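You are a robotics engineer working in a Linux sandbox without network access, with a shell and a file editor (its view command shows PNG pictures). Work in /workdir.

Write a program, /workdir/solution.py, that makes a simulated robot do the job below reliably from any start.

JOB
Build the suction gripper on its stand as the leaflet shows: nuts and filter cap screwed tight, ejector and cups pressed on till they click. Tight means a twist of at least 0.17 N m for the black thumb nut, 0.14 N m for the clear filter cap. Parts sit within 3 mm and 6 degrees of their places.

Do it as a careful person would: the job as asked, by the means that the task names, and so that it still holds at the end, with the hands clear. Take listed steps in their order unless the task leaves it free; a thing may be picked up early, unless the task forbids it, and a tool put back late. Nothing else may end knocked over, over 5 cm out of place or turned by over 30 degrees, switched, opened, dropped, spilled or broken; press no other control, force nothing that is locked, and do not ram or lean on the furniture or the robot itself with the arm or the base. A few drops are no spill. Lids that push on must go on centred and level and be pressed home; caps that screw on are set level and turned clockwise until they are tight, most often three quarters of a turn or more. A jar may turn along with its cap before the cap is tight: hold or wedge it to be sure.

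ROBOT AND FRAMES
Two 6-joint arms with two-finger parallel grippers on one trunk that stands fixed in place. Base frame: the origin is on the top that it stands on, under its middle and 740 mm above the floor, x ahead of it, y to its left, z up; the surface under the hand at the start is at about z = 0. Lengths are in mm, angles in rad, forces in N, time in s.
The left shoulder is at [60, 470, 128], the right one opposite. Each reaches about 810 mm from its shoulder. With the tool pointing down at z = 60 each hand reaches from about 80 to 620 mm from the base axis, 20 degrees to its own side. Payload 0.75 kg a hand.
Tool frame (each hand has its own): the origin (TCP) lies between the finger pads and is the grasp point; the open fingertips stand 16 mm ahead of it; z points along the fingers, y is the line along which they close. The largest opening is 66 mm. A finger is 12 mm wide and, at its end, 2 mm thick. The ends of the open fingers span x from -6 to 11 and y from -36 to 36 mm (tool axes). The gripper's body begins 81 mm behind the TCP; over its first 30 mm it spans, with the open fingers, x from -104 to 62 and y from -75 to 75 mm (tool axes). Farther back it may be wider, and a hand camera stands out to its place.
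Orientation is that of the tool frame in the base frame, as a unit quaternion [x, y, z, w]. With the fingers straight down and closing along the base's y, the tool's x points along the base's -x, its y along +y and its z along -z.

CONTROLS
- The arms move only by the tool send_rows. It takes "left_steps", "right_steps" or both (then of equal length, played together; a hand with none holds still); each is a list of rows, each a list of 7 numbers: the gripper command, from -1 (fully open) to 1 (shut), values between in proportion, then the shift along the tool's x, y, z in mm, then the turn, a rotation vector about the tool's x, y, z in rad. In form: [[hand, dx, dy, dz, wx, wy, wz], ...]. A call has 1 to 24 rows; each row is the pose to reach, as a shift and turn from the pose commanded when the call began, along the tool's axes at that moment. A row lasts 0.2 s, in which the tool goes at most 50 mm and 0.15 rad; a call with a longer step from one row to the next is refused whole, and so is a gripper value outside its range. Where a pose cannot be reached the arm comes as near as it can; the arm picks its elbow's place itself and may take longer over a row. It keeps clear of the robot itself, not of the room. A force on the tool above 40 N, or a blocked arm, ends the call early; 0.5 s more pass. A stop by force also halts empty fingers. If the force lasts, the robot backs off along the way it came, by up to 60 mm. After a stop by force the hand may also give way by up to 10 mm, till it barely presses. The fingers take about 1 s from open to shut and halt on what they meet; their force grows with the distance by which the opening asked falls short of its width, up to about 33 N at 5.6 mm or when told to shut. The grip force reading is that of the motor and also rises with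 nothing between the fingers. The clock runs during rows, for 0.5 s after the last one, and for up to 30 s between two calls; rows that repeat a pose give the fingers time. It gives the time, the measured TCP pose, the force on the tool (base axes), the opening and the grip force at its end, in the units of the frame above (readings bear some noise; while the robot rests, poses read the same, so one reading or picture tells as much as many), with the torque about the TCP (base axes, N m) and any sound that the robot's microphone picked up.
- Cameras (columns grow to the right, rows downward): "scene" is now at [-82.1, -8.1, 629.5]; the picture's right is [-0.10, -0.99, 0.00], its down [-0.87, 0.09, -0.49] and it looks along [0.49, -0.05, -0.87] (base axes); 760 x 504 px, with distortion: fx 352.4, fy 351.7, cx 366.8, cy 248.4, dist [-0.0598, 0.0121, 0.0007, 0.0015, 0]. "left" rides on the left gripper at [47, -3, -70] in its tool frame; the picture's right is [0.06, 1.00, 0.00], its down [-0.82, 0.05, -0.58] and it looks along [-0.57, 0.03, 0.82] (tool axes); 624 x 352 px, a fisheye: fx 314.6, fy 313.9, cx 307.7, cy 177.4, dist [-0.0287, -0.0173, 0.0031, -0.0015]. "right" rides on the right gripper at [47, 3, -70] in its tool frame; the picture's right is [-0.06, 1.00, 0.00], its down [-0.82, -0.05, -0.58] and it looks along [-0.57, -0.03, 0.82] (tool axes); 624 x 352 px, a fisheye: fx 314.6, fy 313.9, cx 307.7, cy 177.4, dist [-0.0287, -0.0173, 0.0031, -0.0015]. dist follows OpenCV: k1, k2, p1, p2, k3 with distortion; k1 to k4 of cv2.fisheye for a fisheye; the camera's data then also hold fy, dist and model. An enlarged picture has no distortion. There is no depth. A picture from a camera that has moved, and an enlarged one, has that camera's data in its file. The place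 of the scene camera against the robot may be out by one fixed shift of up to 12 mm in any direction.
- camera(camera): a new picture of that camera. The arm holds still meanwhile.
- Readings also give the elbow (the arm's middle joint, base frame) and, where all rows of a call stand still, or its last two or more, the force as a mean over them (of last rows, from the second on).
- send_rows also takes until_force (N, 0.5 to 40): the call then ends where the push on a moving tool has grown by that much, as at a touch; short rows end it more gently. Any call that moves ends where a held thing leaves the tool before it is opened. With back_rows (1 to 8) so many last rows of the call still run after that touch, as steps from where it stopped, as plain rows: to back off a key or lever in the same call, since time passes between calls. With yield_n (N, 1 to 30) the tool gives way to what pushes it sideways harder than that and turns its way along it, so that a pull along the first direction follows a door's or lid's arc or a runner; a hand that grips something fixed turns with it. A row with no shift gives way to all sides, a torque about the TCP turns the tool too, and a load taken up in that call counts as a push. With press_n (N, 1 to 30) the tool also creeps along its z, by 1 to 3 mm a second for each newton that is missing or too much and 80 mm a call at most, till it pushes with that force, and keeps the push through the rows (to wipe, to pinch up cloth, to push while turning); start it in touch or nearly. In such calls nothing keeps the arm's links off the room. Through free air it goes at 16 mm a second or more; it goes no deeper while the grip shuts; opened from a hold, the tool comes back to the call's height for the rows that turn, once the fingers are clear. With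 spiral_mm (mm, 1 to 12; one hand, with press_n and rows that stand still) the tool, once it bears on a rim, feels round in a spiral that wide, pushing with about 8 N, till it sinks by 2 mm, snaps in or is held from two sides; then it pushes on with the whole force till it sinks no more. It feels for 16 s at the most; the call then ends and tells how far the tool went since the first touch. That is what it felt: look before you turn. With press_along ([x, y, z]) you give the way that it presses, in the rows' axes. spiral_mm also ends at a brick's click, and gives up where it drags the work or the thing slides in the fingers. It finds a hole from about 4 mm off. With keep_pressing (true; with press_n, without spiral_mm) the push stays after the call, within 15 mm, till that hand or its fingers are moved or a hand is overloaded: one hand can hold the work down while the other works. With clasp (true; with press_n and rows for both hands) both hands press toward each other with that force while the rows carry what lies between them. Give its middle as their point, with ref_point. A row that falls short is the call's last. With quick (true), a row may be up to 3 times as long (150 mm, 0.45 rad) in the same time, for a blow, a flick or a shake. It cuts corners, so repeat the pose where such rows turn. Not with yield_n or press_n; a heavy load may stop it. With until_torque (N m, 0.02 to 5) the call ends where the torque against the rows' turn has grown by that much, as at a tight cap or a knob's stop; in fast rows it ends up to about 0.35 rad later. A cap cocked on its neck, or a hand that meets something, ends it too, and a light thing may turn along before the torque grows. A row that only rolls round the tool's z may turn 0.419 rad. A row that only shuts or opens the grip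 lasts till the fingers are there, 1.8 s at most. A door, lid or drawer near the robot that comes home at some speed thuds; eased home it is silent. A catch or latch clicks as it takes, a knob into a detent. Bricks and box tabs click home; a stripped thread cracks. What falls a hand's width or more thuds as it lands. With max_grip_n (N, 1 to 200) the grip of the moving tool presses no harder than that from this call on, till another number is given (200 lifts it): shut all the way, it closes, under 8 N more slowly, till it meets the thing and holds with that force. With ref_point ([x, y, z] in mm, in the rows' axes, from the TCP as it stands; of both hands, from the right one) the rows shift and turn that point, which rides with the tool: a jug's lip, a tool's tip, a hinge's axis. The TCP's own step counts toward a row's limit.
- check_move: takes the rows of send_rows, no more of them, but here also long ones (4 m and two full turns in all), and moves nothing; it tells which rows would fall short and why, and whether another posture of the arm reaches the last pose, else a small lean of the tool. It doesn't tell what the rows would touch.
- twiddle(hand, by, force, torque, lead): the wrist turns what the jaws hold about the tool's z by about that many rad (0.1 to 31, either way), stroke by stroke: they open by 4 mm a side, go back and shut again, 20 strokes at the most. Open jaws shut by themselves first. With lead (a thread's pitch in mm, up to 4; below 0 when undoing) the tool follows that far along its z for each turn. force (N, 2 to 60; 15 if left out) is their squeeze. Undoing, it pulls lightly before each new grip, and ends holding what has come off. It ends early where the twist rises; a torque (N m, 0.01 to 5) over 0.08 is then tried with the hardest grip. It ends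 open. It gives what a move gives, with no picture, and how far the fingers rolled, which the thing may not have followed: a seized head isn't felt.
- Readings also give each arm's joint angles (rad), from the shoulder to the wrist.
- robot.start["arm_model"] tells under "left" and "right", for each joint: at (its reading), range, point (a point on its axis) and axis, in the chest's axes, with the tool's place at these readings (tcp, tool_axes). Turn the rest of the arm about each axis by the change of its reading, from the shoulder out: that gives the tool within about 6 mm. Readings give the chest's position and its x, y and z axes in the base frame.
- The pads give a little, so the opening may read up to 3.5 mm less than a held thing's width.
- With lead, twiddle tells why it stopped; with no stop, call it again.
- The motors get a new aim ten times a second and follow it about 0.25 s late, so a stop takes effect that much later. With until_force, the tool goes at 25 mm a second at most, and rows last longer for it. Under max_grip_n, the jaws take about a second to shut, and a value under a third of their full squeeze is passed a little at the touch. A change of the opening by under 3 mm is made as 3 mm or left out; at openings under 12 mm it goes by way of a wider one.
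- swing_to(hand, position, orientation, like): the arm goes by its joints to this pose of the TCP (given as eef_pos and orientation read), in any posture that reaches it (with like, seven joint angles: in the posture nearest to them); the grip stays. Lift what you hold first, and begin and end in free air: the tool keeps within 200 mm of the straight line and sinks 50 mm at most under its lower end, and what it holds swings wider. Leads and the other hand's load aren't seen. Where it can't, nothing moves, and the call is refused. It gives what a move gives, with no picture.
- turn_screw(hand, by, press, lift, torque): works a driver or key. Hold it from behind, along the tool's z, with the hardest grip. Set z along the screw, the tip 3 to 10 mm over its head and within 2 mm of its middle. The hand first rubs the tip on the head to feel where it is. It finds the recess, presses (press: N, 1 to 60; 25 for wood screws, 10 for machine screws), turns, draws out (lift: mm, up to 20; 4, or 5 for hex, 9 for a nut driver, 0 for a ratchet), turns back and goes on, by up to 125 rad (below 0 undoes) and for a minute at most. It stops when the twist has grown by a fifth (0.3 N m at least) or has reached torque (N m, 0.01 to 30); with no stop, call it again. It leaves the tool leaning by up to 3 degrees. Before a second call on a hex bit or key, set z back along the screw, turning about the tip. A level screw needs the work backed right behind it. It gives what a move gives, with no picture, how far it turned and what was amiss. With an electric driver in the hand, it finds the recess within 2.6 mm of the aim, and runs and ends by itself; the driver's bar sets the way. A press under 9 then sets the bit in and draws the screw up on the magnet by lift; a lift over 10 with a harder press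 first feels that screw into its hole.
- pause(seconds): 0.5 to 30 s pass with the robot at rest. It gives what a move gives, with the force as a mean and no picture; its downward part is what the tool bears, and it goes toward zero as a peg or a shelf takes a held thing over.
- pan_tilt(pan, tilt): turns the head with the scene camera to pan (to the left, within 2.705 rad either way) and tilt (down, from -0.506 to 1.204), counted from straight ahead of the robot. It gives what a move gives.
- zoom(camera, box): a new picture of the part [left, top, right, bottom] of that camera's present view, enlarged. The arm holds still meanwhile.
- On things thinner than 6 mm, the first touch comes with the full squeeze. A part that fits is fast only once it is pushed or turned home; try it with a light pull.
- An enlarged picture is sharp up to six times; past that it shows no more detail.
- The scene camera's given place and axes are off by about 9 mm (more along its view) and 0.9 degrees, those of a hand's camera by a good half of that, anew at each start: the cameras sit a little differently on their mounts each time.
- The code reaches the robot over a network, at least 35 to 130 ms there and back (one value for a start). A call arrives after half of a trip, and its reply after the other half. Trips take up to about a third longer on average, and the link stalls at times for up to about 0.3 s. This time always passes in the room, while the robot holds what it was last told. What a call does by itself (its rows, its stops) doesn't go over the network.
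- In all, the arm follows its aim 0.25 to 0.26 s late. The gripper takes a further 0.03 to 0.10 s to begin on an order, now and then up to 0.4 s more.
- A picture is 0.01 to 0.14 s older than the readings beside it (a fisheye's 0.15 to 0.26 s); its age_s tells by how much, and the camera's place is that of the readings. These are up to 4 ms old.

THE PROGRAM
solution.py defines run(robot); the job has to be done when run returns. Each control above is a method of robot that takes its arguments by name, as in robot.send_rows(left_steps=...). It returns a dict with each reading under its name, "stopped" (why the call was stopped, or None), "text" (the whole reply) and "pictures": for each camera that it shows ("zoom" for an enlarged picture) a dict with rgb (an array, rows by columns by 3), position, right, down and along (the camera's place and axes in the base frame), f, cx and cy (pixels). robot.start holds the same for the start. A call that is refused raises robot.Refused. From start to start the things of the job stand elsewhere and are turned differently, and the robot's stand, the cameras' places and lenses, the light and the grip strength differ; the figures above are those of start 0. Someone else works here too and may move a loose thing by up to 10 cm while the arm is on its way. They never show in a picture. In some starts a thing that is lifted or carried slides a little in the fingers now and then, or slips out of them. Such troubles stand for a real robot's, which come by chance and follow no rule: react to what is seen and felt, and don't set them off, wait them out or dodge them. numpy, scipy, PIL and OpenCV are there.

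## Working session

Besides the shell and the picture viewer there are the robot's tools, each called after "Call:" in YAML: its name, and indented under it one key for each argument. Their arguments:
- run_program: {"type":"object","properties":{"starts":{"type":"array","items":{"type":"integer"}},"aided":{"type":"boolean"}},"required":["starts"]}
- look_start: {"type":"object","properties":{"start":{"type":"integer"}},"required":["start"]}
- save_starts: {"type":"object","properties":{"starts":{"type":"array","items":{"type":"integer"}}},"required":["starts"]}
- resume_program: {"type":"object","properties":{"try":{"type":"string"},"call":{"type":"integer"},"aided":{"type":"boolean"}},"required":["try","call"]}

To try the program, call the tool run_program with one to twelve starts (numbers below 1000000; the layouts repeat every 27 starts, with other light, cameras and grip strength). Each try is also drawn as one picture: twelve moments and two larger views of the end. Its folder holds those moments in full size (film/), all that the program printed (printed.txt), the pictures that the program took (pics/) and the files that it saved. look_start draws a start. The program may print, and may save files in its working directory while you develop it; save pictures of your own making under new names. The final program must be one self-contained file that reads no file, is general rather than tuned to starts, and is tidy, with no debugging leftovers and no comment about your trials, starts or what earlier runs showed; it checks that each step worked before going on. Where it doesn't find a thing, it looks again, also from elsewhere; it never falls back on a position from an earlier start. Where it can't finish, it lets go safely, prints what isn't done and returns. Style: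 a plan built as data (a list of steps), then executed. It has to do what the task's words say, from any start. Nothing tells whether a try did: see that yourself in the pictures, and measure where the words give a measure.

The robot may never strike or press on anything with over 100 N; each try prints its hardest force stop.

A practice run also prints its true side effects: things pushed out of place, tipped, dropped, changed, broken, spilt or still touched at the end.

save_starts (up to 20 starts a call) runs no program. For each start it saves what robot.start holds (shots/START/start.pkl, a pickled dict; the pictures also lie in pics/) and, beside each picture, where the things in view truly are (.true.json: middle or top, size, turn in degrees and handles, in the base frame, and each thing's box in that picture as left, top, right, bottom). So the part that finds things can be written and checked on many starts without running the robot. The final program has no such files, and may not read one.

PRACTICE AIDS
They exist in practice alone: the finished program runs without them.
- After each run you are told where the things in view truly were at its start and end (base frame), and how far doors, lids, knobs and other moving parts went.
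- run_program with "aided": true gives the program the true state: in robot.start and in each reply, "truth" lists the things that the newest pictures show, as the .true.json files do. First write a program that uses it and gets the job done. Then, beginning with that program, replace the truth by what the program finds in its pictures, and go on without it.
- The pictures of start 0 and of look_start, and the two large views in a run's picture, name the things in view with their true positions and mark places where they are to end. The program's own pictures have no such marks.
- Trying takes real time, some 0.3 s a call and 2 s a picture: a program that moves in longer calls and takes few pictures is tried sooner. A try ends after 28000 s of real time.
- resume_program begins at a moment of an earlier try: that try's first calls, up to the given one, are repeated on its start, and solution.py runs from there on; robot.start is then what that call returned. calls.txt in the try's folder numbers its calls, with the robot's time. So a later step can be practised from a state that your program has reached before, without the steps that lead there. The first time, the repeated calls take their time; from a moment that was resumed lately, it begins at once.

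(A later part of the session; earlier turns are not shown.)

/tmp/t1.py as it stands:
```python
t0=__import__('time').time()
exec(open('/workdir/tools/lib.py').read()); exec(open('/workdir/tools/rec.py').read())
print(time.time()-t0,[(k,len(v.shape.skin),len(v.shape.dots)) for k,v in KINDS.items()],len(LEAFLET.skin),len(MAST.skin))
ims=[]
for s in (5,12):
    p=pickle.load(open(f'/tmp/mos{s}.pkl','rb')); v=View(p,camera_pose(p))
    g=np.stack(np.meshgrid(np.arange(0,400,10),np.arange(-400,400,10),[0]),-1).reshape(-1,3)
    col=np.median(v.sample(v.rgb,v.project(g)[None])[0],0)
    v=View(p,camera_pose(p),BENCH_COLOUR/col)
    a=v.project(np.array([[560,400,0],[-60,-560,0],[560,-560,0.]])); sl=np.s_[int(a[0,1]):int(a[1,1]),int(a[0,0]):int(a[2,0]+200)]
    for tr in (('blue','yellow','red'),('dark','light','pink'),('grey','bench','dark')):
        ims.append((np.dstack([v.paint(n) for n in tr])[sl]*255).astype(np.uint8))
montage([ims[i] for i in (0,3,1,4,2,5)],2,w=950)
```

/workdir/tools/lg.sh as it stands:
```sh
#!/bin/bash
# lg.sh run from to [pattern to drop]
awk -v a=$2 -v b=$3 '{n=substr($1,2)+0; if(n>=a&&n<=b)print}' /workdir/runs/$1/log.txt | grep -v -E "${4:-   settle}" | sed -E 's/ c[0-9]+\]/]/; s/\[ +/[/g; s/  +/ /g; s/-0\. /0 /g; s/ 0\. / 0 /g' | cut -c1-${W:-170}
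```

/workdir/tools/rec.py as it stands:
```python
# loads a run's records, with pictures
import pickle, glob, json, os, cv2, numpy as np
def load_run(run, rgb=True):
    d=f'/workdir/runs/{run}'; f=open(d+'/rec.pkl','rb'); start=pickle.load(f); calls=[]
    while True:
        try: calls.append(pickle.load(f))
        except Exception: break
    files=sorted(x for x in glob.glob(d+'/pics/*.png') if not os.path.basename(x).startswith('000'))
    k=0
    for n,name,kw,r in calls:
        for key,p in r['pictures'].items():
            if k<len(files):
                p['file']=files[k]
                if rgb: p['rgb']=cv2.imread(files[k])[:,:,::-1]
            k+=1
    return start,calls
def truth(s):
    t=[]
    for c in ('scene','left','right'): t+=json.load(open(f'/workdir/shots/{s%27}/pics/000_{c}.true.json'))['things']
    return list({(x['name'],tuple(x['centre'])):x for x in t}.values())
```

```bash
cd /workdir && ls && wc -l src/*.py && tools/lg.sh 021_start5 0 999 | tail -60; cat exp/t1.py
```

```text
build.sh
exp
pics
runs
shots
solution.py
src
start0
tools
   17 src/00_head.py
   92 src/10_geometry.py
  177 src/20_solids.py
   78 src/25_drawings.py
  266 src/30_views.py
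  240 src/35_things.py
  256 src/40_arm.py
  166 src/45_grips.py
  243 src/50_cell.py
  137 src/60_plan.py
   73 src/dev.py
   42 src/kin0.py
 1787 total
[395 0s] resumed left [-0.9 -0.7 -2.7 0.2 0.5 0 ]
[395 0s] resumed right [0.6 -0.1 -0.1 0 0.1 0 ]
[395 0s] [[0.8 0.8 1. 1. 1. 1. 1. 1.1 1.1 1.1 0.9 0.9 0.9 2.4 inf 2.2 1. 1. 1. 1. 1. 1.5 1. 0.8]
 [0.3 0.3 0.5 0.5 0.5 0.5 0.5 0.5 0.5 0.5 0.3 0.3 0.3 0.3 0.3 0.5 0.5 0.5 0.5 0.5 0.5 2.1 inf inf]]
[396 678s] move right cost 1.95 [296. -38. 130.] [0.5 2. 16.2 1.6 -0.9 -0.2]
[397 678s] localise 0.87 ['manifo', 'stand', 'long t', 'keeper'] [-0.2 0.6 -0.4 -0.1 -0.1 -0.2]
[401 685s] localise 0.86 ['manifo', 'stand', 'keeper'] [0.4 -0.2 -0.4 0 0.1 0 ]
[404 690s] localise 0.82 ['manifo', 'stand', 'keeper'] [0. -0.2 -0.1 0.1 0 0. ]
[404 690s] at [0.8 -1. -0.4 0.2 0.2 -0.2] [61. 30.4 73.7 -0.5 77.7 0.7]
[405 696s] TEXT twiddle fingers rolled: 0.995 / strokes: 1
[405 696s] twiddle 1.00 [-0.6 -1.7 -1.8 -0.4 0.3 -56.9] [61.1 30.5 73.9 -0.4 77.8 57.5] 36.10 [-0.6, -1.3, 0.1] [0.02, 0.0, 0.0] {'stopped': None, 'time': 696.2, 'fingers
[406 696s] localise 0.86 ['manifo', 'stand', 'long t', 'keeper'] [-0.4 0.3 -0.2 0.2 0.3 0 ]
[406 696s] refind nut [0.8] [-0.2 -0.1 1.3 -0.3 2.9 0 ]
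[406 696s] nut [-0.6 -0.1 6.3 -0.3 2.9 0 ]
[407 714s] TEXT twiddle fingers rolled: 3.002 / strokes: 3
[407 714s] twiddle 3.00 [2. -0.4 -1.3 -1.3 1.1 -108.2] [60.6 31.1 72.7 0.3 78.6 108.1] 37.20 [1.1, 0.0, -0.7] [0.03, 0.0, -0.01] {'stopped': None, 'time': 714.3, 'fingers
[408 714s] localise 0.96 ['manifo', 'stand', 'wide t', 'long t', 'keeper'] [-0.1 -0.4 0.1 -0.2 -0.1 -0.1]
[408 714s] refind nut [0.82] [0.1 0.4 -0.4 1.1 0.3 -0.1]
[408 714s] nut [-0.6 0.5 5.9 0.9 3.3 0 ]
[409 778s] STOPPED twiddle the grip shut on nothing
[409 778s] TEXT twiddle fingers rolled: 7.522 / strokes: 4 / stopped: the grip shut on nothing
[409 778s] twiddle 12.00 [-1.2 -25. -16.9 -3.6 -1.3 -153.2] [59.4 28.8 79.7 0.3 75.7 151.9] 0.00 [-0.9, -1.2, 1.4] [0.01, 0.0, -0.02] {'stopped': 'the grip shut on nothin
[410 778s] localise 0.86 ['manifo', 'stand', 'wide t', 'long t', 'keeper'] [0.4 -0.1 -0.4 0 -0.1 0.1]
[410 778s] refind nut [0.68] [0.2 0.2 -0.9 -1.4 -1.9 0.1]
[410 778s] nut [-0.1 0.6 5.1 -0.5 1.4 0 ]
[411 781s] [[0.3 0.3 0.3 0.5 0.5 0.5 0.5 0.5 0.5 0.5 0.5 0.3 0.3 0.9 inf inf 0.7 0.5 0.5 0.3 0.3 0.5 0.3 0.3]
 [inf inf inf inf inf inf inf inf inf inf inf inf inf inf inf inf inf inf inf inf inf inf inf inf]]
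[412 786s] move right cost 2.01 [380. -400. 250.] [-1.7 0.8 -0.4 1.1 0 0 ]
[413 790s] move left cost 0.84 [297. 84. 132.] [5.8 0.8 2.8 0.4 -0.6 0.1]
[414 790s] localise 0.72 ['manifo', 'stand', 'wide t', 'long t', 'keeper'] [-1.8 -0.6 -0.3 0 0.1 0 ]
[417 795s] localise 0.83 ['manifo', 'stand', 'wide t', 'long t', 'keeper'] [2.3 -0.2 0.1 0.1 -0.1 -0.1]
[421 801s] localise 0.72 ['manifo', 'stand', 'wide t', 'long t', 'keeper'] [0.2 0.8 0.6 -0.1 0.8 -0.2]
[421 801s] at [-0.2 1.1 -0.7 0.3 0.9 0.1] [-57.1 21.6 87.3 -3.9 71.9 5. ]
[422 808s] TEXT twiddle fingers rolled: 0.995 / strokes: 1
[422 808s] twiddle 1.00 [-1. 0 -2.5 -0.1 0.9 -56.7] [-57.2 21.7 87.4 -3.9 71.4 61.7] 36.70 [1.1, -1.0, 1.0] [0.04, 0.0, 0.05] {'stopped': None, 'time': 808.3, 'fingers ro
[423 808s] localise 0.77 ['manifo', 'stand', 'wide t', 'long t', 'keeper'] [0.5 -0.5 -0.6 0.2 -0.5 -0.3]
[423 808s] refind nut [0.78] [0.7 0.7 -0.4 -0.7 0.5 0 ]
[423 808s] nut [0.6 0.6 7.2 -0.7 0.5 0 ]
[424 825s] TEXT twiddle fingers rolled: 3.002 / strokes: 3
[424 825s] twiddle 3.00 [-0.3 -4.3 -2.3 0.8 0.8 -108.3] [-57.6 22.5 86. -3.4 72.2 112.4] 35.90 [0.8, -2.7, 1.0] [0.06, 0.0, 0.02] {'stopped': None, 'time': 825.2, 'finger
[425 825s] localise 0.81 ['manifo', 'stand', 'keeper'] [-1.2 0.7 0.5 0 -0.3 0.6]
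[425 825s] refind nut [0.78] [0.3 -0.6 0.1 0.5 0 0 ]
[425 825s] nut [0.9 0.1 7.3 -0.2 0.5 0 ]
[426 917s] STOPPED twiddle the grip shut on nothing
[426 917s] TEXT twiddle fingers rolled: 10.804 / strokes: 5 / stopped: the grip shut on nothing
[426 917s] twiddle 12.00 [1.3 -4.4 12.2 -1.3 -0.7 40.1] [-57.4 20.8 85.9 -3.6 72.2 -35.1] 0.00 [-0.5, -0.2, -0.3] [-0.02, -0.01, 0.0] {'stopped': 'the grip shut on nothin
[427 917s] localise 0.74 ['manifo', 'stand', 'long t', 'keeper'] [0.1 -0.2 -0.2 0.2 0.2 -0.1]
[427 917s] refind nut [0.71] [-2.8 0 2.2 -0.5 -2.3 0 ]
[427 917s] nut [-1.7 0.1 9.5 -0.7 -1.8 0 ]
def _run(robot):
    b = Builder(robot); resume(b)
    for seat in NUT_SEATS[::-1]:
        part = b.seated[seat]; relief = b.bench.relief([part])
        part.pose = raised(b.pose_of(seat), b.height_over(seat, part))
        tools = np.array([part.pose @ frame(rot_z(a) @ FINGERS_DOWN, (0, 0, 10 + 11)) for a in np.arange(0, 2 * np.pi, np.pi / 12)])
        costs = tool_costs(relief, b.arms, tools, np.full(len(tools), 23.4))
        note(costs)
        rolls = np.array([np.abs(a.solve(tools)[:, 5]) for a in b.arms])
        side, k = np.unravel_index((costs + 0.3 * rolls).argmin(), costs.shape); arm = b.arms[side]; tool = tools[k]
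        arm.grip = grip_for(33)
        b.travel(arm, raised(tool, 45))
        view = arm.look(WIDE); b.localise(arm, view, [b.base()])
        arm.settle(raised(tool, 22)); view = arm.look(CLOSE); b.localise(arm, view, [b.base()]); show(view, b.bench.bodies(), 'above')
        arm.settle(raised(tool, 8)); arm.glide(tool, 4)
        view = arm.look(CLOSE); b.localise(arm, view, [b.base()]); show(view, b.bench.bodies(), 'at')
        note('at', deg6(gap(arm.pose(), tool)), arm.joints * 57.3)
        for by in (1.0, 3.0, 12.0, 31.0, 31.0):
            r = arm.call('twiddle', hand=arm.name, by=by, force=15, torque=0.25, lead=1.0)
            arm.aim = arm.joints
            note('twiddle', by, deg6(gap(arm.pose(), tool)), arm.joints * 57.3, arm.opening, r[arm.name + '_wrist_force'], r[arm.name + '_torque'], {k: v for k, v in r.items() if not k.startswith(('left', 'right', 'text', 'chest', 'head', 'pic'))})
            view = arm.look(CLOSE); b.localise(arm, view, [b.base()]); b.refind(view, part, [(1, 1, 3, 1, 1, 1)]); note('nut', deg6(gap(part.pose, part.kind.like(b.pose_of(seat), part.pose))))
            if r['stopped']: break
        arm.grip = grip_for(33)
        arm.glide(raised(arm.pose(), 60), 10)
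```

```bash
cd /workdir && cat src/10_geometry.py src/20_solids.py src/25_drawings.py
```

```text
# ---------------------------------------------------------------- rigid motions

UP = np.array([0.0, 0.0, 1.0])


def rot(vector):
    return cv2.Rodrigues(np.asarray(vector, float))[0]


def rot_x(angle):
    return rot([angle, 0.0, 0.0])


def rot_y(angle):
    return rot([0.0, angle, 0.0])


def rot_z(angle):
    return rot([0.0, 0.0, angle])


def turn_of(matrix):
    return Rotation.from_matrix(matrix[:3, :3]).as_rotvec()


def frame(turn=None, place=(0.0, 0.0, 0.0)):
    pose = np.eye(4)
    if turn is not None:
        pose[:3, :3] = turn
    pose[:3, 3] = place
    return pose


def shift(x=0.0, y=0.0, z=0.0):
    return frame(None, (x, y, z))


def raised(poses, height):
    return shift(z=height) @ poses


def inverse(pose):
    return frame(pose[:3, :3].T, -pose[:3, :3].T @ pose[:3, 3])


def apply(pose, points):
    return np.asarray(points, float) @ pose[:3, :3].T + pose[:3, 3]


def nudged(pose, step):
    """The pose after a small shift and turn along its own axes."""
    return pose @ frame(rot(step[3:]), step[:3])


def offset(pose, origin):
    """Shift and turn from origin to pose, along the axes of origin."""
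    relative = inverse(origin) @ pose
    return np.r_[relative[:3, 3], turn_of(relative)]


def gap(pose, origin):
    """Shift and turn from origin to pose, along the base's axes."""
    return np.r_[pose[:3, 3] - origin[:3, 3], turn_of(pose[:3, :3] @ origin[:3, :3].T)]


def unit(vectors):
    vectors = np.asarray(vectors, float)
    return vectors / np.maximum(np.linalg.norm(vectors, axis=-1, keepdims=True), 1e-9)


def norm(vector):
    return float(np.linalg.norm(vector))


def wrap(angle):
    return (angle + np.pi) % (2 * np.pi) - np.pi


def angle_between(a, b):
    return float(np.arccos(np.clip(unit(a) @ unit(b), -1, 1)))


def swing(a, b):
    """The shortest turn that takes direction a to direction b."""
    axis = np.cross(a, b)
    if norm(axis) < 1e-9:
        axis = np.cross(a, [0.6, 0.8, 0.01])
    return rot(unit(axis) * angle_between(a, b))


def heading(vector):
    return float(np.arctan2(vector[1], vector[0]))
# ---------------------------------------------------------------- solids and their edges

PAINTS = ("plain", "red", "yellow", "blue", "pink", "dark", "light", "grey")


class Prism:
    """A convex solid, given by its corners."""

    def __init__(self, corners, paint="plain"):
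        self.paint = PAINTS.index(paint)
        self.corners = np.array(corners, float)
        hull = ConvexHull(self.corners)
        planes = hull.equations
        self.planes = planes[np.unique(planes.round(3), axis=0, return_index=True)[1]]
        self.faces, self.lines = self.corners[hull.simplices], []
        for face, neighbours in enumerate(hull.neighbors):
            for other in neighbours[neighbours > face]:
                if planes[face, :3] @ planes[other, :3] < 0.97:
                    a, b = np.intersect1d(hull.simplices[face], hull.simplices[other])
                    self.lines.append((self.corners[a], self.corners[b], planes[face], planes[other]))

    def edges(self, eye, step):
        for a, b, one, other in self.lines:
            facing = [plane[:3] @ eye + plane[3] > 0 for plane in (one, other)]
            if any(facing):
                yield line_edge(a, b, unit(one[:3] + other[:3]), step, 0 if all(facing) else self.paint)

    def hides(self, points, rays):
        height = points @ self.planes[:, :3].T + self.planes[:, 3]
        rate = rays @ self.planes[:, :3].T
        cut = -height / np.where(np.abs(rate) < 1e-9, 1e-9, rate)
        enter = np.where(rate <= -1e-9, cut, 0).max(1)
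        return np.maximum(enter, 0) < np.where(rate > -1e-9, cut, 1).min(1)

    def skin(self, step):
        patches = []
        for face in self.faces:
            sides = np.linalg.norm(np.roll(face, 1, 0) - np.roll(face, -1, 0), axis=1)
            corner, a, b = np.roll(face, -sides.argmax(), 0)
            u, v = np.meshgrid(*[np.linspace(0, 1, int(norm(end - corner) / step) + 2) for end in (a, b)])
            inside = u + v < 1.001
            patches.append(corner + np.outer(u[inside], a - corner) + np.outer(v[inside], b - corner))
        return np.unique(np.vstack(patches).round(2), axis=0)


def block(x, y, z, paint="plain"):
    return Prism([(a, b, c) for a in x for b in y for c in z], paint)


class Lathe:
    """A solid of revolution about an upright axis; its outline is a rising list of (radius, height)."""

    def __init__(self, outline, paint="plain", at=(0.0, 0.0)):
        self.paint = PAINTS.index(paint)
        self.outline = np.array(outline, float)
        self.at = np.r_[at, 0.0]
        low, high = self.outline[:-1], self.outline[1:]
        rising = high[:, 1] - low[:, 1] > 1e-3
        self.low, self.high = low[rising], high[rising]
        self.slope = (self.high[:, 0] - self.low[:, 0]) / (self.high[:, 1] - self.low[:, 1])
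        along = unit(high - low)
        self.normals = np.vstack([[0, -1], np.c_[along[:, 1], -along[:, 0]], [0, 1]])

    def edges(self, eye, step):
        eye = eye - self.at
        for (radius, z), below, above in zip(self.outline, self.normals, self.normals[1:]):
            if below @ above < 0.9:
                points, tangents, radial = circle(radius, z, step)
                sight = eye - points
                facing = [(radial * sight).sum(1) * n[0] + sight[:, 2] * n[1] > 0 for n in (below, above)]
                out = unit(below + above)
                seen = facing[0] | facing[1]
                paint = np.where(facing[0] & facing[1], 0, self.paint)
                yield points[seen] + self.at, tangents[seen], (radial * out[0] + UP * out[1])[seen], paint[seen]
        away, bearing = max(np.hypot(eye[0], eye[1]), 1e-6), heading(eye)
        for low, high, slope in zip(self.low, self.high, self.slope):
            cosine = (low[0] + slope * (eye[2] - low[1])) / away
            if abs(cosine) < 1:
                for side in (-1, 1):
                    angle = bearing + side * np.arccos(cosine)
                    radial = np.array([np.cos(angle), np.sin(angle), 0.0])
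                    a, b = (self.at + radial * r + UP * z for r, z in (low, high))
                    yield line_edge(a, b, unit(radial - UP * slope), step, self.paint)

    def hides(self, points, rays):
        points = points - self.at
        climb = np.where(np.abs(rays[:, 2:]) < 1e-6, 1e-6, rays[:, 2:])
        a, b = (self.low[:, 1] - points[:, 2:]) / climb, (self.high[:, 1] - points[:, 2:]) / climb
        first, last = np.maximum(np.minimum(a, b), 0), np.minimum(np.maximum(a, b), 1)
        radius, growth = self.low[:, 0] + self.slope * (points[:, 2:] - self.low[:, 1]), self.slope * climb
        square = (rays[:, :2] ** 2).sum(1)[:, None] - growth ** 2
        linear = (rays[:, :2] * points[:, :2]).sum(1)[:, None] - radius * growth
        fixed = (points[:, :2] ** 2).sum(1)[:, None] - radius ** 2
        nearest = np.clip(-linear / np.maximum(square, 1e-9), first, last)
        least = np.min([square * t * t + 2 * linear * t + fixed for t in (first, last, nearest)], 0)
        return ((least < 0) & (first < last)).any(1)

    def skin(self, step):
        rings = []
        closed = np.vstack([[0.5, self.outline[0, 1]], self.outline, [0.5, self.outline[-1, 1]]])
        for a, b in zip(closed, closed[1:]):
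            for share in np.linspace(0, 1, int(norm(b - a) / step) + 1, endpoint=False):
                rings.append(circle(*(a + share * (b - a)), step)[0])
        return np.vstack(rings) + self.at


class Opening:
    """The rim of a round hole or a square pocket in a level face."""

    def __init__(self, at, size, paint="plain", facing=1):
        self.at, self.size, self.paint, self.facing = np.array(at, float), size, PAINTS.index(paint), facing

    def edges(self, eye, step):
        if (eye[2] - self.at[2]) * self.facing < 0.15 * norm(eye - self.at):
            return
        lift = UP * self.facing * 0.3
        if np.isscalar(self.size):
            points, tangents, radial = circle(self.size, 0.0, step / 1.5)
            yield points + self.at, tangents, unit(lift - radial), np.full(len(points), self.paint)
        else:
            corners = np.array([[1, 1, 0], [-1, 1, 0], [-1, -1, 0], [1, -1, 0]]) * np.r_[self.size, 0]
            for a, b in zip(corners, np.roll(corners, -1, 0)):
                yield line_edge(a + self.at, b + self.at, unit(lift - unit(a + b)), step, self.paint)


def circle(radius, z, step):
    angles = np.linspace(0, 2 * np.pi, max(8, int(2 * np.pi * radius / step)), endpoint=False)
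    radial = np.c_[np.cos(angles), np.sin(angles), np.zeros(len(angles))]
    return radial * radius + UP * z, np.c_[-radial[:, 1], radial[:, 0], radial[:, 2]], radial


def line_edge(a, b, out, step, paint):
    count = max(1, int(norm(b - a) / step))
    shares = (np.arange(count)[:, None] + 0.5) / count
    return a + shares * (b - a), np.tile(unit(b - a), (count, 1)), np.tile(out, (count, 1)), np.full(count, paint)


class Shape:
    """A rigid thing made of solids and openings; its rough solids take up room, but their edges aren't sought."""

    def __init__(self, *pieces, rough=(), spacing=2.5):
        self.pieces = pieces
        self.solids = [piece for piece in (*pieces, *rough) if not isinstance(piece, Opening)]
        self.skin = np.vstack([solid.skin(spacing) for solid in self.solids])
        self.dots = np.vstack([solid.skin(2.5 * spacing) for solid in self.solids])
        self.low, self.high = self.skin.min(0), self.skin.max(0)
        self.middle = (self.low + self.high) / 2
        self.radius = float(np.linalg.norm(self.skin - self.middle, axis=1).max())

    def edges(self, eye, step):
        """Points, tangents, outward directions and paints of the edges that face the eye."""
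        found = [edge for piece in self.pieces for edge in piece.edges(eye, step)]
        return [np.concatenate(column) for column in zip(*found)]

    def hides(self, points, eye):
        rays = eye - points
        share = np.clip(((self.middle - points) * rays).sum(1) / (rays ** 2).sum(1), 0, 1)
        near = np.linalg.norm(points + share[:, None] * rays - self.middle, axis=1) < self.radius + 1
        hidden = np.zeros(len(points), bool)
        if near.any():
            hidden[near] = np.any([solid.hides(points[near], rays[near]) for solid in self.solids], 0)
        return hidden


class Body:
    """A shape at a pose."""

    def __init__(self, shape, pose):
        self.shape, self.pose = shape, pose

    @property
    def middle(self):
        return apply(self.pose, self.shape.middle)

    @property
    def skin(self):
        return apply(self.pose, self.shape.skin)
# ---------------------------------------------------------------- drawings (mm; z is up as built)

PIN_PLACES = ((-43.0, 0.0), (81.0, -20.0))
STUD_PLACES = ((-104.0, 0.0), (18.0, 0.0))
PLUNGER_PLACES = ((-68.0, 16.0), (-18.0, 16.0), (-68.0, -16.0), (-18.0, -16.0))
BOSS_PLACE, POCKET_PLACE = (101.0, 0.0), (59.0, 5.0)
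STAND_TOP = 28.0

STAND = Shape(
    block((-108, 107), (-45, 45), (0, 10.6), "grey"),
    block((-93, -23), (-24, 24), (10.6, 27), "light"),
    block((47, 97), (-27, 24), (10.6, 27), "light"),
    block((-130.6, 130.2), (-13, 13), (0, 2.3), "grey"),
    *[Lathe([(3, 27), (3, 40.2), (1.3, 43)], at=place) for place in PIN_PLACES])
MANIFOLD = Shape(
    block((-121, 121), (-28, 28), (0, 20), "blue"),
    Lathe([(12, 20), (12, 27), (11, 28), (3, 28), (3, 37.5), (1.6, 40)], at=BOSS_PLACE),
    *[Lathe([(7, 20), (7, 23), (3, 23), (3, 44), (2, 46)], at=place) for place in STUD_PLACES],
    *[Opening((*place, 20), 5.35) for place in PLUNGER_PLACES],
    *[Opening((*place, 20), 3.5) for place in PIN_PLACES],
    Opening((*POCKET_PLACE, 20), (5.4, 12.4)))
KEEPER = Shape(
    block((-74, 74), (-26, 26), (0, 8), "light"),
    *[Opening((x, y, 8), 5.5) for x in (-25, 25) for y in (-16, 16)],
    *[Opening((x, 0, 8), 3.5) for x in (-61, 61)])
KEEPER_REST = Shape(block((-60, 60), (-17, 17), (0, 12), "pink"))
LONG_TRAY = Shape(
    block((-120, 120), (-30, 30), (0, 14), "pink"),
    Opening((-2, 0, 14), 8.0), Opening((100, 5, 14), (6.0, 13.0)))
WIDE_TRAY = Shape(
    block((-95, 95), (-45, 45), (0, 18), "pink"),
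    *[Opening((x, y, 18), radius) for x in (-69, -23, 23, 69) for y, radius in ((24, 8.0), (-24, 5.7))])
PLUNGER = Shape(
    Lathe([(4.2, 0), (5, 1), (5, 12), (8, 12), (8, 15), (5, 15), (5, 29)], "yellow"),
    Lathe([(4.8, 29), (4.8, 42)]),
    Lathe([(5, 42), (5, 44.5), (3, 46), (3, 52.7), (1.6, 55)], "yellow"))
NUT = Shape(Lathe([(7, 0), (7, 5), (11.7, 5), (11.7, 15)], "dark"),
            Opening((0, 0, 15), 4.0), Opening((0, 0, 0), 4.0, facing=-1))
FILTER = Shape(Lathe([(7, 0), (7, 22)], "grey"), Opening((0, 0, 22), 3.5), Opening((0, 0, 0), 3.5, facing=-1))
CAP = Shape(Lathe([(16.2, 0), (16.2, 12)], "dark"), Lathe([(15.3, 12), (15.3, 36)], "grey"),
            Opening((0, 0, 0), 12.5, facing=-1))
CUP = Shape(Lathe([(7, 0), (7, 11), (10.5, 14), (8.1, 17), (10.5, 20), (8.1, 22.5), (11, 27)], "red"),
            Opening((0, 0, 0), 3.2, facing=-1))
EJECTOR = Shape(
    block((-9, 9), (-20, 20), (8, 37), "grey"), block((-5, 5), (-7, 17), (0, 8), "dark"),
    Lathe([(6.9, 37), (6.9, 55.5)], "yellow", at=(0, 9.7)),
    Lathe([(5.2, 37), (5.2, 44), (4.3, 44), (4.3, 53)], at=(0, -10.7)),
    Lathe([(4.6, 53), (4.6, 56)], "blue", at=(0, -10.7)))
LEAFLET = Shape(Prism([(x, y, z) for x in (-210, 210) for y, z in ((0, 0), (146, 265), (193, 0))], "light"), spacing=3)
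ARM_BASE = Shape(
    Prism([(a * x, b * y, z) for x, y in ((101.6, 42.1), (42.1, 101.6))
           for a in (-1, 1) for b in (-1, 1) for z in (0, 7.5)], "dark"),
    block((-140, -60), (-55.3, 55.3), (0, 7.5), "dark"),
    rough=[Lathe([(68, 7), (68, 128)]), block((-200, -62), (-47, 47), (0, 70))], spacing=3)
MAST = Shape(
    Lathe([(54, 0), (54, 12)], at=(4, 0)), block((-42, 46), (-42, 42), (0, 70)),
    Prism([(x, y, z) for x, z in ((-40, 70), (30, 70), (-125, 420), (-60, 420)) for y in (-24, 24)]), spacing=3)


@functools.cache
def hand_shape(opening):
    """A hand in its tool frame, with its fingers so many mm apart."""
    blade = [(x, y, z) for z, xs, ys in ((16, (-1.6, 8.5), (0, 1.5)), (-25, (-16.5, 16.5), (4.3, 19.3)))
             for x in xs for y in ys]
    root = [(x, y, z) for z, half, outer in ((-24, 16.5, 20), (-38, 24, 29), (-81, 30, 29))
            for x in (-half, half) for y in (4.5, outer)]
    blades, roots = ([Prism([(x, side * (y + opening / 2), z) for x, y, z in corners], "dark") for side in (-1, 1)]
                     for corners in (blade, root))
    spur = Prism([(x, y, z) for x, z in ((-102, -96), (-64, -114), (-73, -134), (-111, -117)) for y in (-21, 21)])
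    palm = [block((-28, 28), (-66, 66), (-105, -81)), block((-32, 32), (-32, 32), (-200, -105)), spur]
    return Shape(*blades, rough=[*roots, *palm], spacing=16)


@functools.cache
def hand_points(opening):
    """Points on the fingers' blades, and on the rest of the hand with its camera."""
    solids = [*hand_shape(opening).solids, block((32, 62), (-14, 14), (-105, -62))]
    return [np.vstack([solid.skin(step) for solid in group]) for group, step in ((solids[:2], 5), (solids[2:], 18))]
```

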